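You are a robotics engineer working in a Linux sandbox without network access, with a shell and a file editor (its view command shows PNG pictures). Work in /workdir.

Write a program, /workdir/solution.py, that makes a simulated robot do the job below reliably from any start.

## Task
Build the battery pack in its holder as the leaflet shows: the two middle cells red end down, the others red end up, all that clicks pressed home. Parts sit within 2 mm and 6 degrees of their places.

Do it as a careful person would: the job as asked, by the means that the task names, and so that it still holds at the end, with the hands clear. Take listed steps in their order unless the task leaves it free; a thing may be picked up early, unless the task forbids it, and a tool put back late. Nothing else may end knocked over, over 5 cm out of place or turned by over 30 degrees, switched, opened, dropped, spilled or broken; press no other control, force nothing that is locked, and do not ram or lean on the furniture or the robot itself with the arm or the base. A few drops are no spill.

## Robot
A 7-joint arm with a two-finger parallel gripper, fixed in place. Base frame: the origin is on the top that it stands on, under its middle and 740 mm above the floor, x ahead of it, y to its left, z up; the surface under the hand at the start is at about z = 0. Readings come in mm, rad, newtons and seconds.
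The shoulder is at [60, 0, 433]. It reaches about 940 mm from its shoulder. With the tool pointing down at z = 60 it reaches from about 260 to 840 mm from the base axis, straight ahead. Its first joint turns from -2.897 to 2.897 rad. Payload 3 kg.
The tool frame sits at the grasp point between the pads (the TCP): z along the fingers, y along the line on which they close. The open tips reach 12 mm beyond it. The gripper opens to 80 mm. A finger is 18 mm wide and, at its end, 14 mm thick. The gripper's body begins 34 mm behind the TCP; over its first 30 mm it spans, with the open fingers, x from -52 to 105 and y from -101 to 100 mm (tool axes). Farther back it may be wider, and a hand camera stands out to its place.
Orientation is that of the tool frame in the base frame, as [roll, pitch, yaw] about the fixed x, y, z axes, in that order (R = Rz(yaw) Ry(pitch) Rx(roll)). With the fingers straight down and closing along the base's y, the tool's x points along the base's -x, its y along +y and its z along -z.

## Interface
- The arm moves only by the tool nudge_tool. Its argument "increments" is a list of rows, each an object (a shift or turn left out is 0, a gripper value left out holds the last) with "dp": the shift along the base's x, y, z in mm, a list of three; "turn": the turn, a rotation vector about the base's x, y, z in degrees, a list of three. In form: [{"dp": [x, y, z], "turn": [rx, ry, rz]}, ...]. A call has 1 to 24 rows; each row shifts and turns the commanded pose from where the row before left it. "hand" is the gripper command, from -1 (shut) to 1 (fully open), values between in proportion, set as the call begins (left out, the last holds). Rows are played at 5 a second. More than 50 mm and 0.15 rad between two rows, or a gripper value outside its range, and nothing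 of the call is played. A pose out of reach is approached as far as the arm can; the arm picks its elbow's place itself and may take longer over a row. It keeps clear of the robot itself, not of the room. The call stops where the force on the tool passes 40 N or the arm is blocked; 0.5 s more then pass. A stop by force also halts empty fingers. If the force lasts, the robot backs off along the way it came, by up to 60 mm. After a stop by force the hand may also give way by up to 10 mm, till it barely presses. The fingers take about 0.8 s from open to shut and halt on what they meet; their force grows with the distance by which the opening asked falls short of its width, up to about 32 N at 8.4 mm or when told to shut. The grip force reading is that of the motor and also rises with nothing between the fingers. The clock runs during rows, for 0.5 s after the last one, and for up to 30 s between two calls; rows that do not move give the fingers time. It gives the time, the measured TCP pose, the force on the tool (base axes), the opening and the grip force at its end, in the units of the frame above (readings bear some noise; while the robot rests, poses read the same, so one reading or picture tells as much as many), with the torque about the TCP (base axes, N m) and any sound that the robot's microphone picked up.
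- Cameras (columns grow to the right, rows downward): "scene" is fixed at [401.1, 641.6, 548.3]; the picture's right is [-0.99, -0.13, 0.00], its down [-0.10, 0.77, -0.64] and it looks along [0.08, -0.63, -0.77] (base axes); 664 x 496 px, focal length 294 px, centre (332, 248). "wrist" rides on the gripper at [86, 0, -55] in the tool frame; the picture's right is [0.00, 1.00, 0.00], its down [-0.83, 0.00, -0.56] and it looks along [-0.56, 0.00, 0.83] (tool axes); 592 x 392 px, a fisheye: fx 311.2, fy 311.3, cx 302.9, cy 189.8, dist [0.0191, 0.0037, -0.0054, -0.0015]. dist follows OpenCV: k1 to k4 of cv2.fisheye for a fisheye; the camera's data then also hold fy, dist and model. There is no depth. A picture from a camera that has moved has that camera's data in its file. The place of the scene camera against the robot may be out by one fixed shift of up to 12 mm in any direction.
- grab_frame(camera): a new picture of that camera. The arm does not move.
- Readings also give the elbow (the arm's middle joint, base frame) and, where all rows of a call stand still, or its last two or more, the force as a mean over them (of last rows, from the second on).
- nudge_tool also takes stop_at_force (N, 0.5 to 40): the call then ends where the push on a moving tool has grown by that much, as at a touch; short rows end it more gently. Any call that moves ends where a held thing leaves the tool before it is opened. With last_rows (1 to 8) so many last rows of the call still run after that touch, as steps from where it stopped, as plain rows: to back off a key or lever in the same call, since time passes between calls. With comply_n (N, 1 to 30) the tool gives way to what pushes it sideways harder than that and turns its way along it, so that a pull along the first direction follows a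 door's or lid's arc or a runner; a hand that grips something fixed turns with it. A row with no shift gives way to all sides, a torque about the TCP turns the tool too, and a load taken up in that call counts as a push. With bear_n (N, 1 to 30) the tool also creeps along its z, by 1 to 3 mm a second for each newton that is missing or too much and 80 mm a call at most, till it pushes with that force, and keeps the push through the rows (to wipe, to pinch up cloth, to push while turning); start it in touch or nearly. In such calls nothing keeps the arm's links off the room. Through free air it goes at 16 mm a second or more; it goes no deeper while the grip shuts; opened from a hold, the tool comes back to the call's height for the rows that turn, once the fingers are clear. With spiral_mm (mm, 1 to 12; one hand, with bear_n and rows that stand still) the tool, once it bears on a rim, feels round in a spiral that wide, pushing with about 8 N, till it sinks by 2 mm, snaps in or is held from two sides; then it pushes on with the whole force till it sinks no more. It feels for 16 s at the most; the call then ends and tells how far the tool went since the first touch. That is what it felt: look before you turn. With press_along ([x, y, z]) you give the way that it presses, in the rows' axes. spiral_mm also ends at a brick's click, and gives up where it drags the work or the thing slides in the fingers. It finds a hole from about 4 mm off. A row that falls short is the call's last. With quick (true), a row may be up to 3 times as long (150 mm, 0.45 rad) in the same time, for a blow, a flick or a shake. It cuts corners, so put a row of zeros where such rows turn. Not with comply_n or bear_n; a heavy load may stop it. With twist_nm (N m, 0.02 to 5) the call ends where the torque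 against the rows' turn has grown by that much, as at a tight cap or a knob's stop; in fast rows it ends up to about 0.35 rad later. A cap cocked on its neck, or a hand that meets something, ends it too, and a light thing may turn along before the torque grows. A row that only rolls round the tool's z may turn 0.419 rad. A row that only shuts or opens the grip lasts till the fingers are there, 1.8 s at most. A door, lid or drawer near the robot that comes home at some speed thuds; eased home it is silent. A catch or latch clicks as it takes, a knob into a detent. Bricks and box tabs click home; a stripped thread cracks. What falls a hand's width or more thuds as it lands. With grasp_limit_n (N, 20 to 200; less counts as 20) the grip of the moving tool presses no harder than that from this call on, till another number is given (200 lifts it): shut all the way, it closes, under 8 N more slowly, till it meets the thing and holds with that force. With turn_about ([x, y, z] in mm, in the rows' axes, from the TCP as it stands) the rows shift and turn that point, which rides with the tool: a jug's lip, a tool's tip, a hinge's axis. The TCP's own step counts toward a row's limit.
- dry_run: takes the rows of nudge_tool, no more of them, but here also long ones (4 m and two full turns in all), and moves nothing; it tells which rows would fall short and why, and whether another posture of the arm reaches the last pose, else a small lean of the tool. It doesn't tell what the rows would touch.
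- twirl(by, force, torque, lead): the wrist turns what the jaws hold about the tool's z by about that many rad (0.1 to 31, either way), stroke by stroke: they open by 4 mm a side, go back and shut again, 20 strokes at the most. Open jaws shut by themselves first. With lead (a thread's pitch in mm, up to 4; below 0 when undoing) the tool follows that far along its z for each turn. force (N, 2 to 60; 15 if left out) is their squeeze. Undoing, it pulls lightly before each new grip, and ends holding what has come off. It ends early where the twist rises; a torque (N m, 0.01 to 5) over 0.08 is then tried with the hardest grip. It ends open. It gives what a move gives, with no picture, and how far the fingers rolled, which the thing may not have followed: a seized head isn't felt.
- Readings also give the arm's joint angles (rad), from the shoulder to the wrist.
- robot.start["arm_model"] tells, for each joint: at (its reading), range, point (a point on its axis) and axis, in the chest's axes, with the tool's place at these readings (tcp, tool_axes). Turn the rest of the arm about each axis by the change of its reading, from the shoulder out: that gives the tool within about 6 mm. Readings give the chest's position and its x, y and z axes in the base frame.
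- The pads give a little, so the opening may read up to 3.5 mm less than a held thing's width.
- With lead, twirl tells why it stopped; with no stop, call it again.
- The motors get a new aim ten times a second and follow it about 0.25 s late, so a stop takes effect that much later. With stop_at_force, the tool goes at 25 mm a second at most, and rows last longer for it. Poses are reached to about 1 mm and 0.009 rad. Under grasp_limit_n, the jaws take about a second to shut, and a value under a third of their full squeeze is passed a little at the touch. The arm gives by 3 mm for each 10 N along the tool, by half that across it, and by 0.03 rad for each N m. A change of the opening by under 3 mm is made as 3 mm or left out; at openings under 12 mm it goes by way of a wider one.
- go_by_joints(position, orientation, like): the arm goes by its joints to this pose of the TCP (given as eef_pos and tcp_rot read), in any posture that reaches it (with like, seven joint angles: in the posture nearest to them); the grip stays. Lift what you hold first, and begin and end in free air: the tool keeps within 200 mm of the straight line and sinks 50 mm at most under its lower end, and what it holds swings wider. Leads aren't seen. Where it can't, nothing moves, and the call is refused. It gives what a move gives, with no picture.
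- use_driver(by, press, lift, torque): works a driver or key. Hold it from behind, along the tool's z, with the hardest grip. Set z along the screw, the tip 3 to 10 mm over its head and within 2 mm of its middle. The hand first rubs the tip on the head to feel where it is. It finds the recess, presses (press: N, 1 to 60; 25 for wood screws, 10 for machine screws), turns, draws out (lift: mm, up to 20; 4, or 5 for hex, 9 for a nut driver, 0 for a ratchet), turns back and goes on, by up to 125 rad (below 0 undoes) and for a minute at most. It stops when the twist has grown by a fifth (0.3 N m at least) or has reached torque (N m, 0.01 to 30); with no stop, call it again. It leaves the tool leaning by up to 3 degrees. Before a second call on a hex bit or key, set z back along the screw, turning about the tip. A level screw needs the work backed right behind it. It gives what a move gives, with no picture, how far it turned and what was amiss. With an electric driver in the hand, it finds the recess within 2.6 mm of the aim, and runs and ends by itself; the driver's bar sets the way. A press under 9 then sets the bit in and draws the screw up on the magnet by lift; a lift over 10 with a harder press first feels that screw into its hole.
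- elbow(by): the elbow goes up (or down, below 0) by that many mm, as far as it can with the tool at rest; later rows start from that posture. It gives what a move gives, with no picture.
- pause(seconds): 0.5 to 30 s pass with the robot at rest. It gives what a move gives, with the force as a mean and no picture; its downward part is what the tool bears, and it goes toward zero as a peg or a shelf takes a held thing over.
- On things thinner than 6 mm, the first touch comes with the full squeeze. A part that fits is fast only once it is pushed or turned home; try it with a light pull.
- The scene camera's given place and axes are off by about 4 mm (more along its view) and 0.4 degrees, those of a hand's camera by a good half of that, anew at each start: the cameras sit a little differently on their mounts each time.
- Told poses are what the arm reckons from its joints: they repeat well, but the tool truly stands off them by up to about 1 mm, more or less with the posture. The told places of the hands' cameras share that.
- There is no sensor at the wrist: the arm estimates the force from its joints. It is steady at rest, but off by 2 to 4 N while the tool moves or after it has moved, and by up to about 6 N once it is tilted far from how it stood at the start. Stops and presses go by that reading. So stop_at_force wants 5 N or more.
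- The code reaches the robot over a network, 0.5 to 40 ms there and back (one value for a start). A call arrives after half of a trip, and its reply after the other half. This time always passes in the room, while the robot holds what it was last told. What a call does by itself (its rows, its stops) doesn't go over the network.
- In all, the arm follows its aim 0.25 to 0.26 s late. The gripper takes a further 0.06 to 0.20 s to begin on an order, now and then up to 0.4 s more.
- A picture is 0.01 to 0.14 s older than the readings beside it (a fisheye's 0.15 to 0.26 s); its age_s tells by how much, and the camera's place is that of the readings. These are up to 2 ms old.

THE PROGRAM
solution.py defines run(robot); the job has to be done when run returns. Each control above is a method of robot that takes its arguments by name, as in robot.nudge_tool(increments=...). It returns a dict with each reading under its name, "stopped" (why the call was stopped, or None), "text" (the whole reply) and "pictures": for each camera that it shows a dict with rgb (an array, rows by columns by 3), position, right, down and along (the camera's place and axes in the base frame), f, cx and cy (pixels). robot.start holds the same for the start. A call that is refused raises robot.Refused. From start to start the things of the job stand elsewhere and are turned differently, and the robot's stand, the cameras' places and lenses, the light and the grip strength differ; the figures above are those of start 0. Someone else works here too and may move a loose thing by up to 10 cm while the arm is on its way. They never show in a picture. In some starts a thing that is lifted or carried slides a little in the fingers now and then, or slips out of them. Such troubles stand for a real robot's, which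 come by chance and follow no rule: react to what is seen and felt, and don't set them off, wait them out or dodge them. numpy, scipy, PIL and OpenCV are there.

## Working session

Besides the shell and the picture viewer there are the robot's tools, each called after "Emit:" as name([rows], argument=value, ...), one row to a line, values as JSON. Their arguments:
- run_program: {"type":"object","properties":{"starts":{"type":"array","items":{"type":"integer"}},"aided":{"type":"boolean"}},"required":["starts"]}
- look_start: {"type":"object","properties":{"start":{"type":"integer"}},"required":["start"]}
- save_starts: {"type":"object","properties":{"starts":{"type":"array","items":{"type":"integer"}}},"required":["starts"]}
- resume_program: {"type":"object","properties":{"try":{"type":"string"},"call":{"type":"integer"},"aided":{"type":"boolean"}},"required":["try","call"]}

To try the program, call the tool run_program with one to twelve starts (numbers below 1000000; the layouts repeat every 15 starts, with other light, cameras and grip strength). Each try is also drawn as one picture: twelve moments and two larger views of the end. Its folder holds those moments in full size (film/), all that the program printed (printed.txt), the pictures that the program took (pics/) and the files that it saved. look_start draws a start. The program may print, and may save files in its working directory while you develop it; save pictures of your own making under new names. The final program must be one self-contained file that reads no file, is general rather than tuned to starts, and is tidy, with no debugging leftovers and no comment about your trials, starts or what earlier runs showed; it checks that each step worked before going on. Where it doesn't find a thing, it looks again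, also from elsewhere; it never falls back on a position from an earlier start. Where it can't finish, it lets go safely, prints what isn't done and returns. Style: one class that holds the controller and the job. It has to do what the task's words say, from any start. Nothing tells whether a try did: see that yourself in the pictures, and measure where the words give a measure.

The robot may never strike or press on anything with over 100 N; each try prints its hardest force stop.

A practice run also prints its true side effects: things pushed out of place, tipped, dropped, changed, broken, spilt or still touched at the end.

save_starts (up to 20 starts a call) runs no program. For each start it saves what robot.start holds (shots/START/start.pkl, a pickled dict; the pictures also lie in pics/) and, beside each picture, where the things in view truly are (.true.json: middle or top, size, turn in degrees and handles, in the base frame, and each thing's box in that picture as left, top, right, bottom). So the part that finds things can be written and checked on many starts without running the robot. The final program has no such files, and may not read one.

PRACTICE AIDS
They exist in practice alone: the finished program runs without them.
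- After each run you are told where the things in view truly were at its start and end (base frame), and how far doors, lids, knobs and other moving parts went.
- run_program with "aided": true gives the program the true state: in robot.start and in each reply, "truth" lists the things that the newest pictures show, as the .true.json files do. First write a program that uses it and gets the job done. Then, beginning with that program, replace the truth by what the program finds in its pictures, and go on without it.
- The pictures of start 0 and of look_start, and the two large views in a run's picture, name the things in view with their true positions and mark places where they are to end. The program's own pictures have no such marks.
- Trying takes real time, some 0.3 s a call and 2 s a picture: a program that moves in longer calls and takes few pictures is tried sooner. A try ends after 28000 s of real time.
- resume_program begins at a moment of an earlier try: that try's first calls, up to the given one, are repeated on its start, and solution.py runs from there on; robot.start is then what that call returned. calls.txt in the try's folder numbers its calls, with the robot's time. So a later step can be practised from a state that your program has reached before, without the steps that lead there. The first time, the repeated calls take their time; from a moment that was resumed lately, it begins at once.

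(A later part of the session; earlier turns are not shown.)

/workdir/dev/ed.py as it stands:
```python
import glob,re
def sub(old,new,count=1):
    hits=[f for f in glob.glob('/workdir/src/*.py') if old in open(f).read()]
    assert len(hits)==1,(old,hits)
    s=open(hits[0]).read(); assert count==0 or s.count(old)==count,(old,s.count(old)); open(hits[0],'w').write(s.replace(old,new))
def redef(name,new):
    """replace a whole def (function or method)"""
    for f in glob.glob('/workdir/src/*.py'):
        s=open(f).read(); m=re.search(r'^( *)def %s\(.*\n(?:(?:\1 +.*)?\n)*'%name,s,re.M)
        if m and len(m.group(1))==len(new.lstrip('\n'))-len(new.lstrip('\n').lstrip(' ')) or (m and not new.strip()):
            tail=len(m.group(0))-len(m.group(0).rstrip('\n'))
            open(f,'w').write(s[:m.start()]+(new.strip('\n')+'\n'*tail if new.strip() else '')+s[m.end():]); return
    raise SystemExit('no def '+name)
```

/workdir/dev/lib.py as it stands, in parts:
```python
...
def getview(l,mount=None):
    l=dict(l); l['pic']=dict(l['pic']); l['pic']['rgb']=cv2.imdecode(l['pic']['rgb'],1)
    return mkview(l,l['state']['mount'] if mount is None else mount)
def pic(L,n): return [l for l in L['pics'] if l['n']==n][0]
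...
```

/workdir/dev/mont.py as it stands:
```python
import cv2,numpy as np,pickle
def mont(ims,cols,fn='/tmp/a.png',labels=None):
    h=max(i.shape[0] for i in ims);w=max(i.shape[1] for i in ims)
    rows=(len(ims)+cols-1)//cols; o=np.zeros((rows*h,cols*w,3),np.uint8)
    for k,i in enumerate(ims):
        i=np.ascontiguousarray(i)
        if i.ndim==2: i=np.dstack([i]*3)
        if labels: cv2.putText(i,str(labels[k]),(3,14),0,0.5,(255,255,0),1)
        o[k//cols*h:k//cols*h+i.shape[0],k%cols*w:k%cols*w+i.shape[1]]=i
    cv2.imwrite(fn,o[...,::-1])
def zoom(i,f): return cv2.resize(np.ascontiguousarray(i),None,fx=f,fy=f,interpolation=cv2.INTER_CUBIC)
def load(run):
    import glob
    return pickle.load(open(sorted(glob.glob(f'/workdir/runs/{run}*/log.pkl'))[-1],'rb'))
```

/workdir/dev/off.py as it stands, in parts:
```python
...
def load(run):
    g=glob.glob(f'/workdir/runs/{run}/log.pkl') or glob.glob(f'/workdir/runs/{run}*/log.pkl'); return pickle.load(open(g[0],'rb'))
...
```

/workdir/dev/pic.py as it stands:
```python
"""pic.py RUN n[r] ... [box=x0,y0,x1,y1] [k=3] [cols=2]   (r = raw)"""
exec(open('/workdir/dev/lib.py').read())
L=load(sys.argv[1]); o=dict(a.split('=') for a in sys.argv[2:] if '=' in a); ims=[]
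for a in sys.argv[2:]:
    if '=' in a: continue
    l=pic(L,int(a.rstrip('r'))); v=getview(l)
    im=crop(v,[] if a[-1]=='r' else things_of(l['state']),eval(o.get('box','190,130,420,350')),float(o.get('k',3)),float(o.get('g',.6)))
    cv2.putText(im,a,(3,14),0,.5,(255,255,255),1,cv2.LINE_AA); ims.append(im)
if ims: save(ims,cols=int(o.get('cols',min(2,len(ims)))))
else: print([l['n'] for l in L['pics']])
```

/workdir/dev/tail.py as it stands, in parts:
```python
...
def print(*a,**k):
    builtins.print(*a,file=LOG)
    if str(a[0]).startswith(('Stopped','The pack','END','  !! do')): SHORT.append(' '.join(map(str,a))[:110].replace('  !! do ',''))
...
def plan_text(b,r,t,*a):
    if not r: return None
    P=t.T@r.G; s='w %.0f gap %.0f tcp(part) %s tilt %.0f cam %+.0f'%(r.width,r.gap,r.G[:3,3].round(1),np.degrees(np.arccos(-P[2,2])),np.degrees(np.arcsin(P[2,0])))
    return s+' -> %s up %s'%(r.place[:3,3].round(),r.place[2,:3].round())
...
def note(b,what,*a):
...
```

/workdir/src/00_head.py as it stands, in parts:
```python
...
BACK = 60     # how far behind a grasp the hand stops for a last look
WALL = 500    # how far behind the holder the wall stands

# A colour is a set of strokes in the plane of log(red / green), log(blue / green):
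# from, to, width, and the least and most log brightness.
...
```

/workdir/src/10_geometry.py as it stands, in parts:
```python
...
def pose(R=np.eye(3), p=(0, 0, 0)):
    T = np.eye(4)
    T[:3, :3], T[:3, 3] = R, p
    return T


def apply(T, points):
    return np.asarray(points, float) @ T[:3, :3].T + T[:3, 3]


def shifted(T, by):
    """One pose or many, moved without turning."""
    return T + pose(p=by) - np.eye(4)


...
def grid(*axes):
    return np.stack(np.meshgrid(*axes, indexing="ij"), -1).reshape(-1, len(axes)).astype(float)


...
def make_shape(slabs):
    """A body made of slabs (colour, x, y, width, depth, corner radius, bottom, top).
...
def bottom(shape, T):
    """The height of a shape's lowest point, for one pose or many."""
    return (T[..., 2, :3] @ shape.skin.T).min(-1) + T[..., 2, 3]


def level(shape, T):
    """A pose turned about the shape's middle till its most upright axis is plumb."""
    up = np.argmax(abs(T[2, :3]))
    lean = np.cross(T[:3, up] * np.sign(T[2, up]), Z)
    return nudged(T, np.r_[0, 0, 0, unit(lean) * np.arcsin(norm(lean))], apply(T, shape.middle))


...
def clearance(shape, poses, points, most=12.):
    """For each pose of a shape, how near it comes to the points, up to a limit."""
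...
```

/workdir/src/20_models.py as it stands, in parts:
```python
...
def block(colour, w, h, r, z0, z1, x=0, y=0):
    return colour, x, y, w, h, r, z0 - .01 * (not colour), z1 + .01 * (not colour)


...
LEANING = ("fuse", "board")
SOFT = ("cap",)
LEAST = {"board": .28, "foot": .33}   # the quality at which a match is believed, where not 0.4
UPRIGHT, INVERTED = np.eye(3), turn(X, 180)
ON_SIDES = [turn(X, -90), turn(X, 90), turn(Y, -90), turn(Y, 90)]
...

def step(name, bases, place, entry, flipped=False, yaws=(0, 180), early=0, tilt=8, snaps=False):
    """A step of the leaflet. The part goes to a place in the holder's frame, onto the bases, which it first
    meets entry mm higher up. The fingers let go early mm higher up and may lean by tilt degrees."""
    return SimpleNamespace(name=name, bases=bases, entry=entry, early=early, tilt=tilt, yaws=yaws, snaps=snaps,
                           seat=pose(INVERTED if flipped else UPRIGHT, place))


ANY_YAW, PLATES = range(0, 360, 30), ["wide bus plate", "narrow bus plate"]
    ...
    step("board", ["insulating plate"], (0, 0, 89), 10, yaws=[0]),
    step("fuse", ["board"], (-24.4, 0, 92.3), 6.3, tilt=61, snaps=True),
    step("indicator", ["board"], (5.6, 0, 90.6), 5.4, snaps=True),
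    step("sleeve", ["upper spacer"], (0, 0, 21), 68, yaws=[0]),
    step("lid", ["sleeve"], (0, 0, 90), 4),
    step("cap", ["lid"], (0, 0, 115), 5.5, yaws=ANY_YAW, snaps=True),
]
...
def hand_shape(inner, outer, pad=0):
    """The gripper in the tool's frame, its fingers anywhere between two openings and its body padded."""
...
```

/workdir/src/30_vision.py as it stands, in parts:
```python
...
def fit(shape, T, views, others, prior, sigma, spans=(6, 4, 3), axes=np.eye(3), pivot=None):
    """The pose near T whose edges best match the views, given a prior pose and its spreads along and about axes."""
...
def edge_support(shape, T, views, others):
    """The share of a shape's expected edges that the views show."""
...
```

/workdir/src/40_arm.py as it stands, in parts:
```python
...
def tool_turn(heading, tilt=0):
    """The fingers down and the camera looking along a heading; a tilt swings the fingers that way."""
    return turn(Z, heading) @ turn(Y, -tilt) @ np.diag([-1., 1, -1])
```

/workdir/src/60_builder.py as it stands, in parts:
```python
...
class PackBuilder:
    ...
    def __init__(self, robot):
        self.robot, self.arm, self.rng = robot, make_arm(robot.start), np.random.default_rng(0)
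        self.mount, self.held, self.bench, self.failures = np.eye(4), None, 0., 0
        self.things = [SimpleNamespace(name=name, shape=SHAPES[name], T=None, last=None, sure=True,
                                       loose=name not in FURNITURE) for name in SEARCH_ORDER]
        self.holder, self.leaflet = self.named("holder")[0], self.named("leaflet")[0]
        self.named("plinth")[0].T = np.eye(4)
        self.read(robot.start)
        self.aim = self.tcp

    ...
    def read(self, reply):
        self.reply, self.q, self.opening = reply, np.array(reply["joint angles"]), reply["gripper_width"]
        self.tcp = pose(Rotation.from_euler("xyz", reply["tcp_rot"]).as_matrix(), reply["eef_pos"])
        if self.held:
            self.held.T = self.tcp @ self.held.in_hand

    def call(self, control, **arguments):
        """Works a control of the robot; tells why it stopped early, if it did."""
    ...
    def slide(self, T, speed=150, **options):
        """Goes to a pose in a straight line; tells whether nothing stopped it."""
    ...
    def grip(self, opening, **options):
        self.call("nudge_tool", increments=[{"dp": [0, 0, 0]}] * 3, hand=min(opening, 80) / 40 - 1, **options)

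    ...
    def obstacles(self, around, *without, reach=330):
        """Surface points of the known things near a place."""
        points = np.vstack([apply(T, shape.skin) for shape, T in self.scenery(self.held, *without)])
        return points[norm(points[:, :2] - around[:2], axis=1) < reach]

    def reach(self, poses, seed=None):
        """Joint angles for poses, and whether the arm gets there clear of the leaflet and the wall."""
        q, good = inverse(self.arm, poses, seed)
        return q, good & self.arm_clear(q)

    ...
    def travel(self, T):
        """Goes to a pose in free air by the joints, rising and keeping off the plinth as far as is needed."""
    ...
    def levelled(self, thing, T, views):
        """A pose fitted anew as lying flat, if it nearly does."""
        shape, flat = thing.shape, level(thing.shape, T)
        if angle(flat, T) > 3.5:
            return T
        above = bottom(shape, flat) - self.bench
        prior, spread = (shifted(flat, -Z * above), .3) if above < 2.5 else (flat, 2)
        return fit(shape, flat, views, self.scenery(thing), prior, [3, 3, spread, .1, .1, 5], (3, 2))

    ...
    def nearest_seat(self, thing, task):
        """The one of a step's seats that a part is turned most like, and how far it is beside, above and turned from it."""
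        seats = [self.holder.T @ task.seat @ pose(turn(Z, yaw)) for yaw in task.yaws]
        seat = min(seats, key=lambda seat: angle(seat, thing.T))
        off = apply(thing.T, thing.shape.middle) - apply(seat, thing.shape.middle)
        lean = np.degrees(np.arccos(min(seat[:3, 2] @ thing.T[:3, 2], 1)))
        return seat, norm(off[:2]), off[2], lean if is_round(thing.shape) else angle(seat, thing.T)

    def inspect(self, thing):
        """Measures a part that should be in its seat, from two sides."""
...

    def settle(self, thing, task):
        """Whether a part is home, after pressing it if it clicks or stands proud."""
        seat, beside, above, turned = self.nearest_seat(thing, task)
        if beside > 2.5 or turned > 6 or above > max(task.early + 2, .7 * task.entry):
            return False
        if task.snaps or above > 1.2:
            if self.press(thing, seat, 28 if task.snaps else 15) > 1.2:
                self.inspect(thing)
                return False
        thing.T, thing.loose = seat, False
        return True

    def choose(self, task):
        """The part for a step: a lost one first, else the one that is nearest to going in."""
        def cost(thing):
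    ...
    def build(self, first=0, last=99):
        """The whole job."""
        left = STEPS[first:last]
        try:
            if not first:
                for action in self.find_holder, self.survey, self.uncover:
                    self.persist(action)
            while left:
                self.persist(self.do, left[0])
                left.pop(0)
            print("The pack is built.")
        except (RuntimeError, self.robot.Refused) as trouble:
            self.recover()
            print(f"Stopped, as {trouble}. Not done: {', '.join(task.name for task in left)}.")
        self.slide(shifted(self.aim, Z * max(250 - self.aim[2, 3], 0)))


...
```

Emit:
resume_program(try="023_start19", call=713, aided=true)

```text
start 19: the program ran to its end; ended at 1512 s after 427 calls; force stops 0; side effects: none; picture: runs/024_start19/film.png
truly, at the start (base frame, mm): pack foot middle [434.0, 328.0, 6.0], turned -145.0 degrees; lower cell spacer middle [567.0, 360.0, 10.0], turned -24.0 degrees; lithium cell middle [830.0, 144.0, 37.0], turned -168.0 degrees; lithium cell middle [688.0, 37.0, 33.0], turned -83.0 degrees; lithium cell middle [785.0, 159.0, 37.0], turned 129.0 degrees; lithium cell middle [602.0, 28.0, 33.0], turned -172.0 degrees; lithium cell middle [454.0, 215.0, 33.0], turned 156.0 degrees; lithium cell middle [645.0, 81.0, 33.0], turned -94.0 degrees; upper cell spacer middle [164.0, 329.0, 7.0], turned 25.0 degrees; wide bus plate middle [376.0, 193.0, 8.0], turned 158.0 degrees; narrow bus plate middle [290.0, 39.0, 8.0], turned -31.0 degrees; insulating plate middle [811.0, 289.0, 18.0], turned 153.0 degrees; protection board middle [550.0, 99.0, 5.0], turned -72.0 degrees; red fuse middle [543.0, 289.0, 3.0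], turned -36.0 degrees; charge indicator middle [594.0, 265.0, 7.0], turned 118.0 degrees; pack sleeve middle [282.0, 297.0, 28.0], turned 115.0 degrees
truly, at the end (base frame, mm): pack foot middle [550.0, 196.0, 15.0], turned -180.0 degrees; pack sleeve middle [550.0, 196.0, 57.0], turned 1.0 degrees; pack lid middle [550.0, 196.0, 106.0], turned -179.0 degrees; dust cap middle [550.0, 196.0, 122.0], turned 47.0 degrees; cell board middle [777.0, 134.0, 8.0], turned 163.0 degrees; parts board middle [758.0, 316.0, 8.0], turned 153.0 degrees; leaflet middle [557.0, -108.0, 133.0], turned 179.0 degrees
END calls 1140 real 919 wait 853 sim 1512
```

```bash
cd /workdir; cut -c1-260 runs/024_start19/log.txt | grep -v "hold@\|  base"
```

```text
  locate@713 fuse c=[542.4 288.9   2. ] up=[ 1.  0. -0.] yaw 146.0 truth d=[-0.6 -0.1 -1. ] yaw -36.0 tilt 90 
  plan_insertion@719 w 19 gap 6 tcp(part) [14.  -0.  16.8] tilt 30 cam -30 -> [574. 196.  91.] up [0. 0. 1.] 
  plan_shift@719 w 19 gap 6 tcp(part) [12.3 -0.  12.4] tilt 15 cam +15 -> [437. 314.   2.] up [ 1. -0.  0.] 
  pick@719 w 17.6 off [ 0.  -0.   0.2] [ 0.  -0.2  0.3] 
  locate@738 fuse c=[437.2 324.2   2.1] up=[ 1.  0. -0.] yaw 104.2 truth d=[-0.8  0.2 -0.9] yaw -89.0 tilt 90 
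  plan_insertion@744 w 19 gap 6 tcp(part) [13.1 -0.  16.3] tilt 30 cam -30 -> [574. 196.  91.] up [0. 0. 1.] 
  pick@744 w 17.6 off [0.8 0.  0.1] [0.1 0.1 0. ] 
    sunk@765 [-0.9  0.7  7.8] F [ 2.7 -1.   6.5]
      773 nudge_tool {} [588.9 198.  108.6] F [ 3.3 -1.2 13.2] w 17.6  heard: snap
    probe 7.5/8 7.0/10 6.9/11 6.5/13 5.6/14 4.8/16 4.6/17 1.8/13* 1.7/14 1.6/16 1.1/18 1.1/20 1.0/21 0.7/24 xy [2. 0.] F [ 3.  -0.4 24.4]
    inspect@789 q 0.85 [-0.9 -2.2  0.4] [-0.5 -0.5 -1.4]  d=[-1.  -2.3 -1.8] yaw 0.0 tilt 1
STATE 789
  push fuse
    probe 0.8/3 0.7/5 0.5/9 0.5/10 0.5/12 0.4/14 0.1/17 0.0/18 -0.1/21 -0.2/23 -0.2/25 -0.4/26 -0.4/28 -0.8/32 xy [5.4 1.2] F [ 0.1 -1.  32.3]
    inspect@815 q 0.82 [0.4 0.2 0.4] [0.5 2.  3.5]  d=[ 0.9  0.9 -1.4] yaw 0.0 tilt 1
  locate@815 indicator c=[593.5 265.1   6.1] up=[-0.  0.  1.] yaw -62.3 truth d=[-0.5  0.1 -0.9] yaw 118.0 tilt 0 
  plan_insertion@824 w 12 gap 6 tcp(part) [ 0.   2.2 23.4] tilt 7 cam -7 -> [544. 196.  89.] up [-0. -0.  1.] 
  pick@824 w 10.8 off [-0.1 -0.   0. ] [-0.1  0.  -0.1] 
    sunk@847 [-0.4  0.8  1.8] F [ 0.6 -0.2  2.2]
    inspect@855 q 0.88 [-0.4 -2.   1.5] [ 0.6 -0.3 -0.2]  d=[-1.  -1.4 -2.5] yaw 0.0 tilt 0
STATE 855
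  push indicator
      869 nudge_tool {} [546.4 196.2 116.5] F [-4.4 -2.4 24.3] w 0.0  heard: snap
    probe 2.1/3 2.1/5 1.9/9 1.8/11 1.7/13 1.6/15 1.5/18 1.3/20 1.2/22 0.6/24* 0.5/26 0.5/29 0.3/31 xy [3.  0.5] F [-6.4 -2.2 31.1]
    inspect@880 q 0.85 [-0.9  0.3 -0.7] [-0.3 -0.3 -0.4]  d=[-0.6  0.6  0. ] yaw 0.0 tilt 0
  locate@880 sleeve c=[281.4 297.1  27. ] up=[-0. -1. -0.] yaw -64.9 truth d=[-0.6  0.1 -1. ] yaw 115.0 tilt 90 [7s]
  plan_insertion@897 w 56 gap 6 tcp(part) [ 0.  -0.  71.7] tilt 0 cam -0 -> [550. 196.  20.] up [-0. -0.  1.] 
  plan_shift@897 w 74 gap 6 tcp(part) [  0.  -21.3  52.8] tilt 38 cam -38 -> [405. 355.  -1.] up [0. 0. 1.] 
  pick@897 w 74.2 off [-0.   0.1 -0.1] [0.  0.2 0.1] 
  locate@920 sleeve c=[405.7 356.   34. ] up=[ 0.   -0.01  1.  ] yaw -134.6 truth d=[-0.3  0.  -3. ] yaw 45.0 tilt 0 [19s]
  plan_insertion@937 w 56 gap 6 tcp(part) [ 0.  -0.  71.7] tilt 0 cam +0 -> [550. 196.  20.] up [-0. -0.  1.] 
  pick@937 w 55.4 off [ 0.1 -0.2  0.4] [-0.2 -0.  -0.2] 
    sunk@958 [-0.   1.  11.1] F [ 0.2 -0.8  0.4]
    inspect@966 q 0.56 [-0.7 -0.5  0.7] [-0.7  0.1  0.5]  d=[-0.4 -0.2 -2.7] yaw 1.0 tilt 0
STATE 966
  push sleeve
      978 nudge_tool {} [544.7 196.  105.2] F [-5.5 -3.  19.8] w 42.5  heard: snap
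    probe 1.9/2 1.8/4 1.7/6 1.2/9 1.0/13 0.9/15 0.8/17 0.1/20* -0.0/22 -0.0/25 -0.1/27 -0.2/30 -0.3/34 xy [0.1 0.5] F [-13.3  -6.5  34.5]
    inspect@991 q 0.49 [ 0.5 -0.3 -1.6] [ 0.5 -0.6  0.4]  d=[ 0.3  0.3 -0.9] yaw 1.0 tilt 0
  locate@991 lid c=[375.8  73.1  14.7] up=[-0.  0.  1.] yaw 70.1 
  plan_insertion@999 w 56 gap 6 tcp(part) [-0.   0.  24.3] tilt 0 cam +0 -> [550. 196.  89.] up [0. 0. 1.] 
  pick@999 w 55.4 off [0.2 0.  0.5] [ 0.  -0.2 -0.2] 
    sunk@1019 [ 0.2 -0.4  2.1] F [-0.7  0.9  1.7]
    inspect@1027 q 0.81 [-0.8 -0.4  1.1] [-0.4 -1.2  0.6] 
STATE 1027
  push lid
      1036 nudge_tool {} [549.9 195.8 127.6] F [-1.9  0.3 12.4] w 19.8  heard: snap
    probe 3.0/4 2.9/6 2.8/8 2.6/12 1.5/12* 1.4/15 1.4/17 1.3/19 1.3/21 1.3/24 1.2/29 1.2/31 xy [0.8 0.5] F [-8.6 -1.4 31.1]
    inspect@1051 q 0.82 [-0.1 -0.1 -1.3] [ 0.2  1.4 -0.2] 
  locate@1051 cap c=[241.5  23.8   3.8] up=[ 0. -0.  1.] yaw 179.9 
  plan_insertion@1058 w 16 gap 6 tcp(part) [ 0. -0. 16.] tilt 0 cam -0 -> [550. 196. 114.] up [-0.  0.  1.] 
  plan_shift@1058 w 16 gap 6 tcp(part) [-0.7 -1.2 16.4] tilt 22 cam -22 -> [421. 339.  -1.] up [-0. -0.  1.] 
  pick@1058 w 14.0 off [-0.3 -0.   0.3] [-0.  -0.1  0. ] 
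  locate@1079 cap c=[422.1 338.    3.7] up=[-0.  0.  1.] yaw -16.8 
  plan_insertion@1089 w 16 gap 6 tcp(part) [ 0. -0. 16.] tilt 0 cam -0 -> [550. 196. 114.] up [-0.  0.  1.] 
  pick@1089 w 14.0 off [0.1 0.  0.4] [ 0.1  0.1 -0.1] 
    sunk@1107 [-1.7  0.5  0.5] F [ 1.5 -0.6  5.9]
    inspect@1115 q 0.78 [-0.  -0.5  2.2] [-0.3  1.3 -0. ] 
STATE 1115
  push cap
      1127 nudge_tool {} [550.7 196.1 138.7] F [-2.5 -1.8 18.7] w 0.0  heard: snap
      1131 nudge_tool {} [551.  196.2 138.5] F [-5.7 -3.3 29.7] w 0.0  heard: pop
      1132 nudge_tool {} [551.2 196.1 138.4] F [-6.3 -2.1 31.8] w 0.0  heard: snap
    probe 3.3/4 3.3/6 3.2/8 3.1/11 3.0/14 3.0/16 2.9/19 1.9/19* 1.8/21 1.8/25 1.8/27 1.7/30* 1.6/32* xy [1.7 0.5] F [-6.3 -2.1 31.8]
    inspect@1140 q 0.74 [-0.8  0.1 -1.5] [-0.4 -0.1  0. ] 
END calls 1140 real 919 wait 853 sim 1512
```

View /workdir/runs/024_start19/film.png

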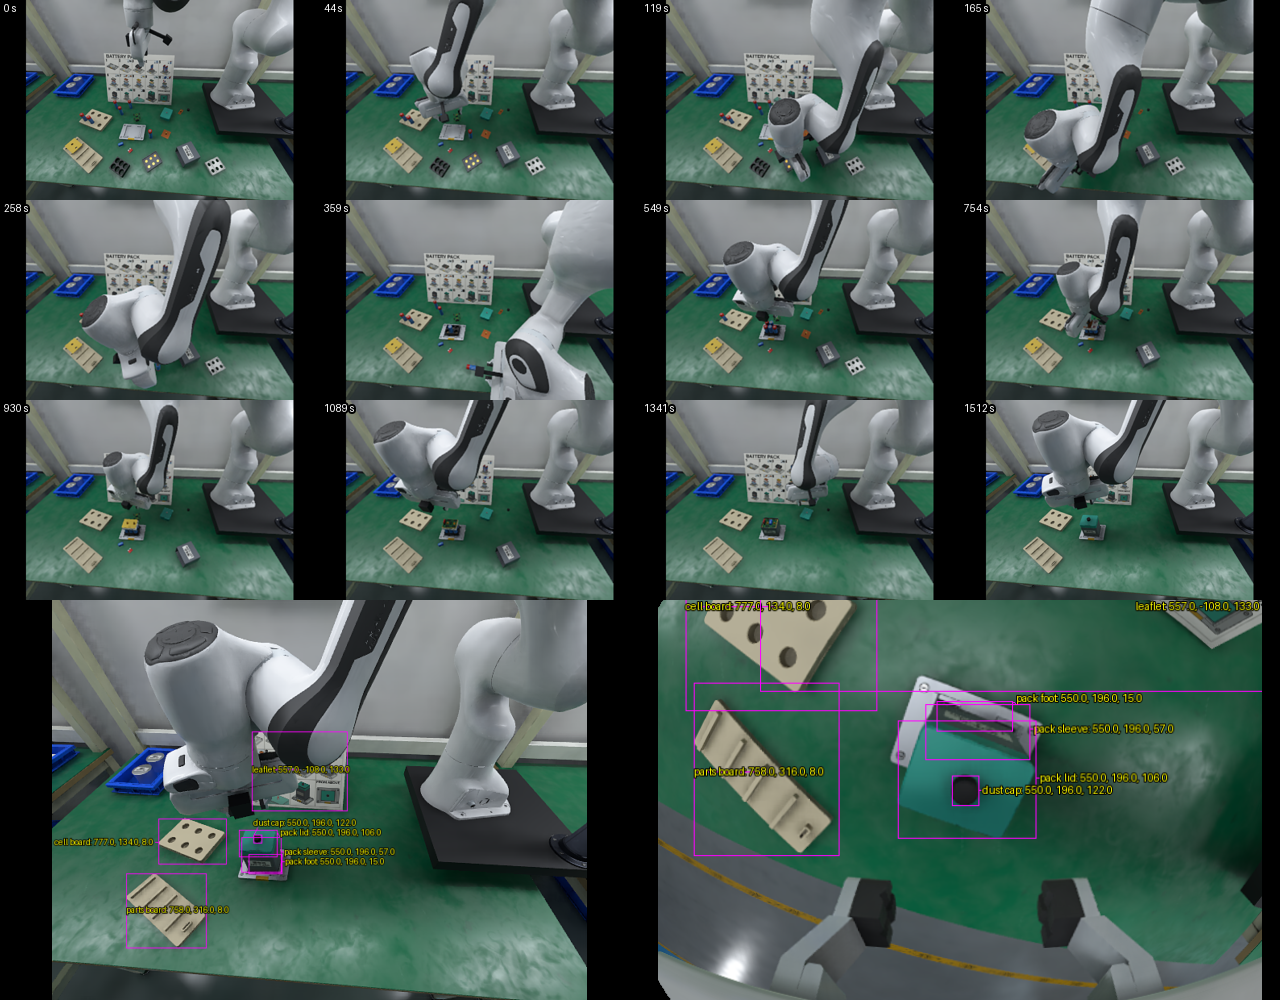

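```bash
cd /workdir
cat > /tmp/t.py <<'E'
import pickle
L=pickle.load(open('/workdir/runs/024_start19/log.pkl','rb'))
for n,name,k,r in L['calls']:
    if 'heard' in r['text']: print(n,[a for a in r if a not in('text',)][8:],r.get('heard'),[l for l in r['text'].split('\n') if 'heard' in l])
E
python /tmp/t.py | cut -c1-300 | head -3; grep -n "hold@9[345]\|base" runs/024_start19/log.txt | cut -c1-200 | sed -n 5,10p; grep -h -o "heard: .*" runs/02*/log.txt | sort | uniq -c
```

```text
773 ['joint angles', 'elbow', "joints allow a turn about the tool's z of", 'chest position', 'chest axes', 'heard'] snap ['heard: snap']
869 ['joint angles', 'elbow', "joints allow a turn about the tool's z of", 'chest position', 'chest axes', 'heard'] snap ['heard: snap']
978 ['joint angles', 'elbow', "joints allow a turn about the tool's z of", 'chest position', 'chest axes', 'heard'] snap ['heard: snap']
43:    hold@951 still 0.72 [-0.4  0.1 -0.5] [ 0.1 -0.6  0.4] | slid 0.78 [-0.1 -0.  -1.1] [0.1 0.3 0.5] | true [ 0.9 -0.5 -2.4] 
44:    base [-1.8 -1.   0. ] 0.0
45:    hold@954 still 0.72 [ 0.1 -0.  -0.1] [0.  0.  0.1] | slid 0.73 [ 0.2 -0.1 -0.2] [0.1 0.1 0.1] | true [ 1.1 -0.5 -2.6] 
46:    base [-1.5 -1.5 -0. ] 0.6
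58:    base [-1.   0.2 -0.4] 0.4
60:    base [-0.9  0.2 -0.2] 0.1
      2 heard: pop
     11 heard: snap
      2 heard: snap, snap
      2 heard: thud
```

```bash
cd /workdir; cat > /tmp/t.py <<'E'
exec(open('/workdir/dev/lib.py').read())
L=load('024_start19')
print([l['n'] for l in L['pics']])
for n in (926,991,1140):
    l=min(L['pics'],key=lambda l:abs(l['n']-n)); print(l['n'],[(t['name'],t['centre'],t['size'],t['foot_top_z']) for t in l['truth'] if any(k in t['name'] for k in('sleeve','lid','cap','foot'))])
E
timeout 100 python /tmp/t.py; timeout 100 python dev/pic.py 024_start19 937 937r 951 991 box=190,90,420,320 k=2.8
```

```text
[716, 719, 724, 734, 741, 744, 749, 760, 763, 786, 789, 812, 815, 818, 824, 832, 842, 845, 852, 855, 877, 880, 883, 888, 891, 894, 897, 905, 916, 925, 928, 931, 934, 937, 941, 951, 954, 963, 966, 988, 991, 994, 999, 1004, 1014, 1017, 1024, 1027, 1048, 1051, 1054, 1058, 1063, 1075, 1085, 1089, 1093, 1102, 1105, 1112, 1115, 1137, 1140]
925 [('pack foot', [550.0, 196.0, 15.0], [74.0, 56.0, 11.0], [10.0, 21.0]), ('pack sleeve', [406.0, 356.0, 37.0], [74.0, 56.0, 73.0], [0.0, 73.0])]
991 [('pack foot', [550.0, 196.0, 15.0], [74.0, 56.0, 11.0], [10.0, 21.0]), ('pack sleeve', [550.0, 196.0, 58.0], [74.0, 56.0, 73.0], [21.0, 94.0])]
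1140 [('pack foot', [550.0, 196.0, 15.0], [74.0, 56.0, 11.0], [10.0, 21.0]), ('pack sleeve', [550.0, 196.0, 57.0], [74.0, 56.0, 73.0], [21.0, 94.0])]
```

View /tmp/a.png

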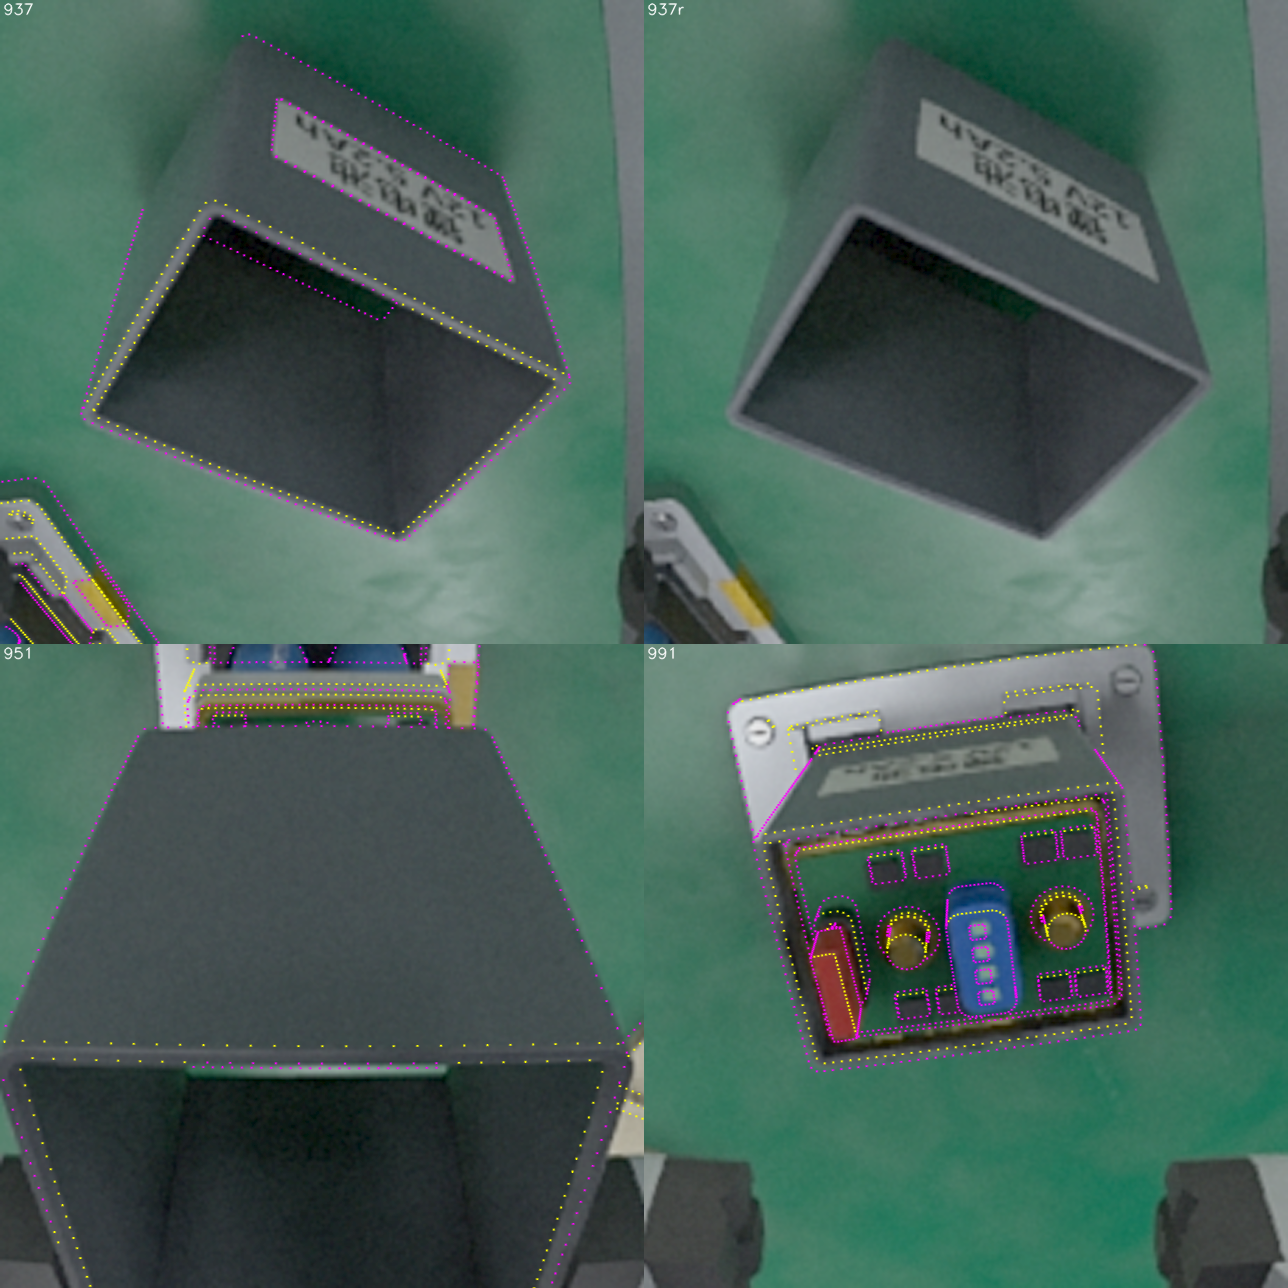

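```bash
cd /workdir; cat > /tmp/t.py <<'E'
exec(open('/workdir/dev/lib.py').read())
for run,ns in (('024_start19',(925,928,931,934,937)),('024_start19',(883,888,891,894,897))):
  L=load(run); views=[getview(pic(L,n)) for n in ns]; S=pic(L,{925:941,883:905}[ns[0]])['state']; T0=[t['T'] for t in S['things'] if t['name']=='sleeve'][0]
  print('bench',S['bench'])
  for top,w,d,lo,hi in [(73,74,56,None,0),(73,73.4,55.4,None,0),(73,74,56,25.7,50.2),(73,74,56,24.2,48.8),(73,74,56,23,47.5),(73,73.4,55.4,24.2,48.8)]:
    sh=make_shape([block("slate", w, d, 2, 0, top), block(None, 70, 52, .5, 0, top)]+([block("white", 54.6, .2, 0, lo, hi, y=-d/2-.1)] if lo else []))
    T=level(sh,T0); T=fit(sh,T,views,[],T,[3,3,3,.1,.1,3],(5,3,2,2))
    print(top,w,d,lo,apply(T,[0,0,36.5]).round(1),round(bottom(sh,T),2),round(edge_support(sh,T,views,[]),3))
E
timeout 200 python /tmp/t.py
```

```text
bench -1.1677654574632033
73 74 56 None [406.1 355.7  33.5] -3.21 0.763
73 73.4 55.4 None [405.6 355.9  34.2] -2.48 0.772
73 74 56 25.7 [405.9 355.9  33.7] -3.02 0.84
73 74 56 24.2 [405.7 356.   35.5] -1.04 0.834
73 74 56 23 [405.9 355.8  35.5] -0.98 0.786
73 73.4 55.4 24.2 [405.9 356.   34.1] -2.59 0.829
bench -1.1677654574632033
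73 74 56 None [281.5 297.1  26.7] -1.4 0.869
73 73.4 55.4 None [281.  297.2  27.1] -0.77 0.879
73 74 56 25.7 [281.4 297.1  26.9] -1.22 0.899
73 74 56 24.2 [281.7 297.2  27. ] -1.09 0.861
73 74 56 23 [281.6 297.1  26.7] -1.4 0.721
73 73.4 55.4 24.2 [281.3 297.3  27.4] -0.53 0.855
```

```bash
cd /workdir; cat > /tmp/e.py <<'E'
exec(open('/workdir/dev/ed.py').read())
sub("(shifted(flat, -Z * above), .3) if","(shifted(flat, -Z * above), .08) if")
sub('''def step(name, bases, place, entry, flipped=False, yaws=(0, 180), early=0, tilt=8, snaps=False):
    """A step of the leaflet. The part goes to a place in the holder's frame, onto the bases, which it first
    meets entry mm higher up. The fingers let go early mm higher up and may lean by tilt degrees."""
    return SimpleNamespace(name=name, bases=bases, entry=entry, early=early, tilt=tilt, yaws=yaws, snaps=snaps,
                           seat=pose(INVERTED if flipped else UPRIGHT, place))''',
'''def step(name, bases, place, entry, flipped=False, yaws=(0, 180), early=0, tilt=8, snaps=False, spread=0):
    """A step of the leaflet. The part goes to a place in the holder's frame, onto the bases, which it first
    meets entry mm higher up. The fingers let go early mm higher up and may lean by tilt degrees.
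    They press it home opened by spread mm."""
    return SimpleNamespace(name=name, bases=bases, entry=entry, early=early, tilt=tilt, yaws=yaws, snaps=snaps,
                           spread=spread, seat=pose(INVERTED if flipped else UPRIGHT, place))''')
sub('''    step("fuse", ["board"], (-24.4, 0, 92.3), 6.3, tilt=61, snaps=True),
    step("indicator", ["board"], (5.6, 0, 90.6), 5.4, snaps=True),
    step("sleeve", ["upper spacer"], (0, 0, 21), 68, yaws=[0]),
    step("lid", ["sleeve"], (0, 0, 90), 4),
    step("cap", ["lid"], (0, 0, 115), 5.5, yaws=ANY_YAW, snaps=True),''',
'''    step("fuse", ["board"], (-24.4, 0, 92.6), 6.3, tilt=61, snaps=True),
    step("indicator", ["board"], (5.6, 0, 90.8), 5.4, snaps=True),
    step("sleeve", ["upper spacer"], (0, 0, 21), 68, yaws=[0], snaps=True, spread=42),
    step("lid", ["sleeve"], (0, 0, 91.2), 4, snaps=True, spread=20),
    step("cap", ["lid"], (0, 0, 116.7), 4.5, yaws=ANY_YAW, snaps=True),''')
sub('''SOFT = ("cap",)
''','''SOFT = ("cap",)
TIGHT = ("fuse",)   # doesn't slide into its seat but has to be pushed from the rim on
''')
sub('''        self.mount, self.held, self.bench, self.failures = np.eye(4), None, 0., 0
''','''        self.mount, self.held, self.bench, self.failures = np.eye(4), None, 0., 0
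        self.owed = 0   # the clicks that are still to be heard
''')
sub('''reply["eef_pos"])
        if self.held:''','''reply["eef_pos"])
        self.force, heard = np.array(reply["ft_force"]), str(reply.get("heard"))
        self.owed += heard.count("pop") - heard.count("snap")
        if self.held:''')
redef('sink','''
    def push(self, goal, force):
        """Pushes straight down in small steps, till all that is owed has clicked or the force is reached."""
        start, idle = self.tcp[:3, 3], self.force
        for _ in range(30):
            if self.force[2] > force or self.tcp[2, 3] < goal[2, 3] - 3:
                break
            drift, owed = self.tcp[:3, 3] - start - (self.force - idle) / STIFFNESS, self.owed
            if not self.slide(shifted(self.aim, -.7 * drift * [1, 1, 0] - 1.2 * Z), 10) or self.owed <= 0 < owed:
                break

    def sink(self, task, goal):
        """Lowers the held part into its seat, feeling for the way where it meets a rim; tells whether it went in."""
        depth = goal[2, 3] + task.early + min(task.entry / 2, 3) + task.snaps
        self.slide(shifted(goal, Z * (task.early or -3)), 6, stop_at_force=8)
        self.note("sunk", goal)
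        for feel in False, True:
            if feel:
                self.call("nudge_tool", increments=[{"dp": [0, 0, 0]}] * 3, bear_n=10, spiral_mm=3, press_along=[0, 0, -1])
                self.aim = self.tcp
                self.note("spiral", goal)
            if task.name in TIGHT and self.owed > 0:
                self.push(goal, 27)
                self.note("pushed", goal)
                self.slide(shifted(self.tcp, Z * .3), 25)
            if self.tcp[2, 3] < depth or self.clicked(task):
                return True
        return False

    def clicked(self, task):
        return task.snaps and self.owed <= 0
''')
sub('''WALL = 500    # how far behind the holder the wall stands
''','''WALL = 500    # how far behind the holder the wall stands
STIFFNESS = 3   # of the arm, in N/mm
''')
redef('press','''
    def press(self, thing, task, seat):
        """Pushes a part down with the fingertips; gives how far above its seat it ends."""
        seat, hand = shifted(seat, (thing.T - seat)[:3, 3] * [1, 1, 0]), hand_shape(task.spread, task.spread)
        own, rest = apply(seat, thing.shape.skin), self.obstacles(seat[:3, 3], thing)
        spots = apply(seat, grid(np.arange(-36, 37, 2), [0], [0]))
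        poses = np.array([pose(self.holder.T[:3, :3] @ tool_turn(yaw), spot) for spot in spots for yaw in (0, 180, 90, -90)])
        for P in poses:
            under = abs(apply(inv(P), own)[:, :2]) - [0, task.spread / 2]
            P[2, 3] = own[((under >= 0) & (under < [7, 11])).all(1), 2].max(initial=0) + 12.3
        q, good = self.reach(poses)
        good &= (clearance(hand, shifted(poses, Z * .8), rest) > 0) & (poses[:, 2, 3] > 13)
        if not good.any():
            raise RuntimeError(f"the fingertips can't get at the {thing.name}")
        cost = norm((poses - seat)[:, :2, 3], axis=1) + abs(q[:, 6] - self.q[6]) / 3 + 1e3 * ~good
        goal = poses[np.argmin(cost + 2 * (abs(poses[:, :3, 1] @ seat[:3, 1]) < .5))]
        proud = max((thing.T - seat)[2, 3], 0)
        self.grip(task.spread)
        self.travel(shifted(goal, Z * (proud + 25)))
        if self.slide(shifted(goal, Z * (proud + 5)), 25, stop_at_force=7):
            self.slide(shifted(goal, -Z * 3), 6, stop_at_force=6)
        self.push(goal, 31 if task.snaps else 20)
        left = self.tcp[2, 3] - goal[2, 3]
        self.note("pressed", goal)
        self.slide(shifted(goal, Z * (proud + 30)), 60)
        self.grip(50)
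        return left
''')
redef('settle','''
    def settle(self, thing, task):
        """Whether a part is home, after pressing it if it has to click or stands proud."""
        seat, beside, above, turned = self.nearest_seat(thing, task)
        if beside > 4 or turned > 7 or above > max(task.early + 2, .7 * task.entry + task.snaps):
            return False
        if not self.clicked(task) if task.snaps else above > 1.2:
            left = self.press(thing, task, seat)
            if not self.clicked(task) and left > (.6 if task.snaps else 1.2):
                self.inspect(thing)
                return False
        thing.T, thing.loose = seat, False
        return True
''')
sub('''            while left:
                self.persist''','''            while left:
                self.owed = max(self.owed, 0) + left[0].snaps
                self.persist''')
E
python /tmp/e.py; sed -i "s/^KEEP=.*/KEEP=('owed',)/" dev/tail.py; sed -i 's/np.arccos(-P\[2,2\])/np.arccos(min(-P[2,2],1))/' dev/tail.py; tail -5 runs/023_start29/log.txt | cut -c1-200; head -20 runs/023_start29/log.txt | cut -c1-200
```

```text
  survey@548 missing ['board'] [22s]
  !! search the board was not found
  !! locate the board was not found
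Stopped, as the board was not found. Not done: foot, lower spacer, cell, cell, cell, cell, cell, cell, upper spacer, wide bus plate, narrow bus plate, insulating plate, board.
END calls 579 real 1014 wait 543 sim 982
  find_holder@0 holder c=[550.5 195.5   8.6] up=[-0. -0.  1.] yaw 179.9 mount [-0.3  1.2 -0.8] [-0.2 -0.1 -0.2] leaflet [ -4. 230.  -7.] [15s]
  survey@37 missing ['board'] [88s]
  survey@65 missing ['board'] [13s]
  survey@93 missing ['board'] [22s]
  !! search the board was not found
  !! locate the board was not found
  survey@122 missing ['board'] [20s]
  survey@150 missing ['board'] [21s]
  !! search the board was not found
  !! locate the board was not found
  survey@179 missing ['board'] [21s]
  survey@207 missing ['board'] [23s]
  !! search the board was not found
  !! locate the board was not found
  survey@235 missing ['board'] [23s]
  survey@264 missing ['board'] [19s]
  survey@291 missing ['board'] [22s]
  !! search the board was not found
  !! locate the board was not found
  survey@321 missing ['board'] [19s]
```

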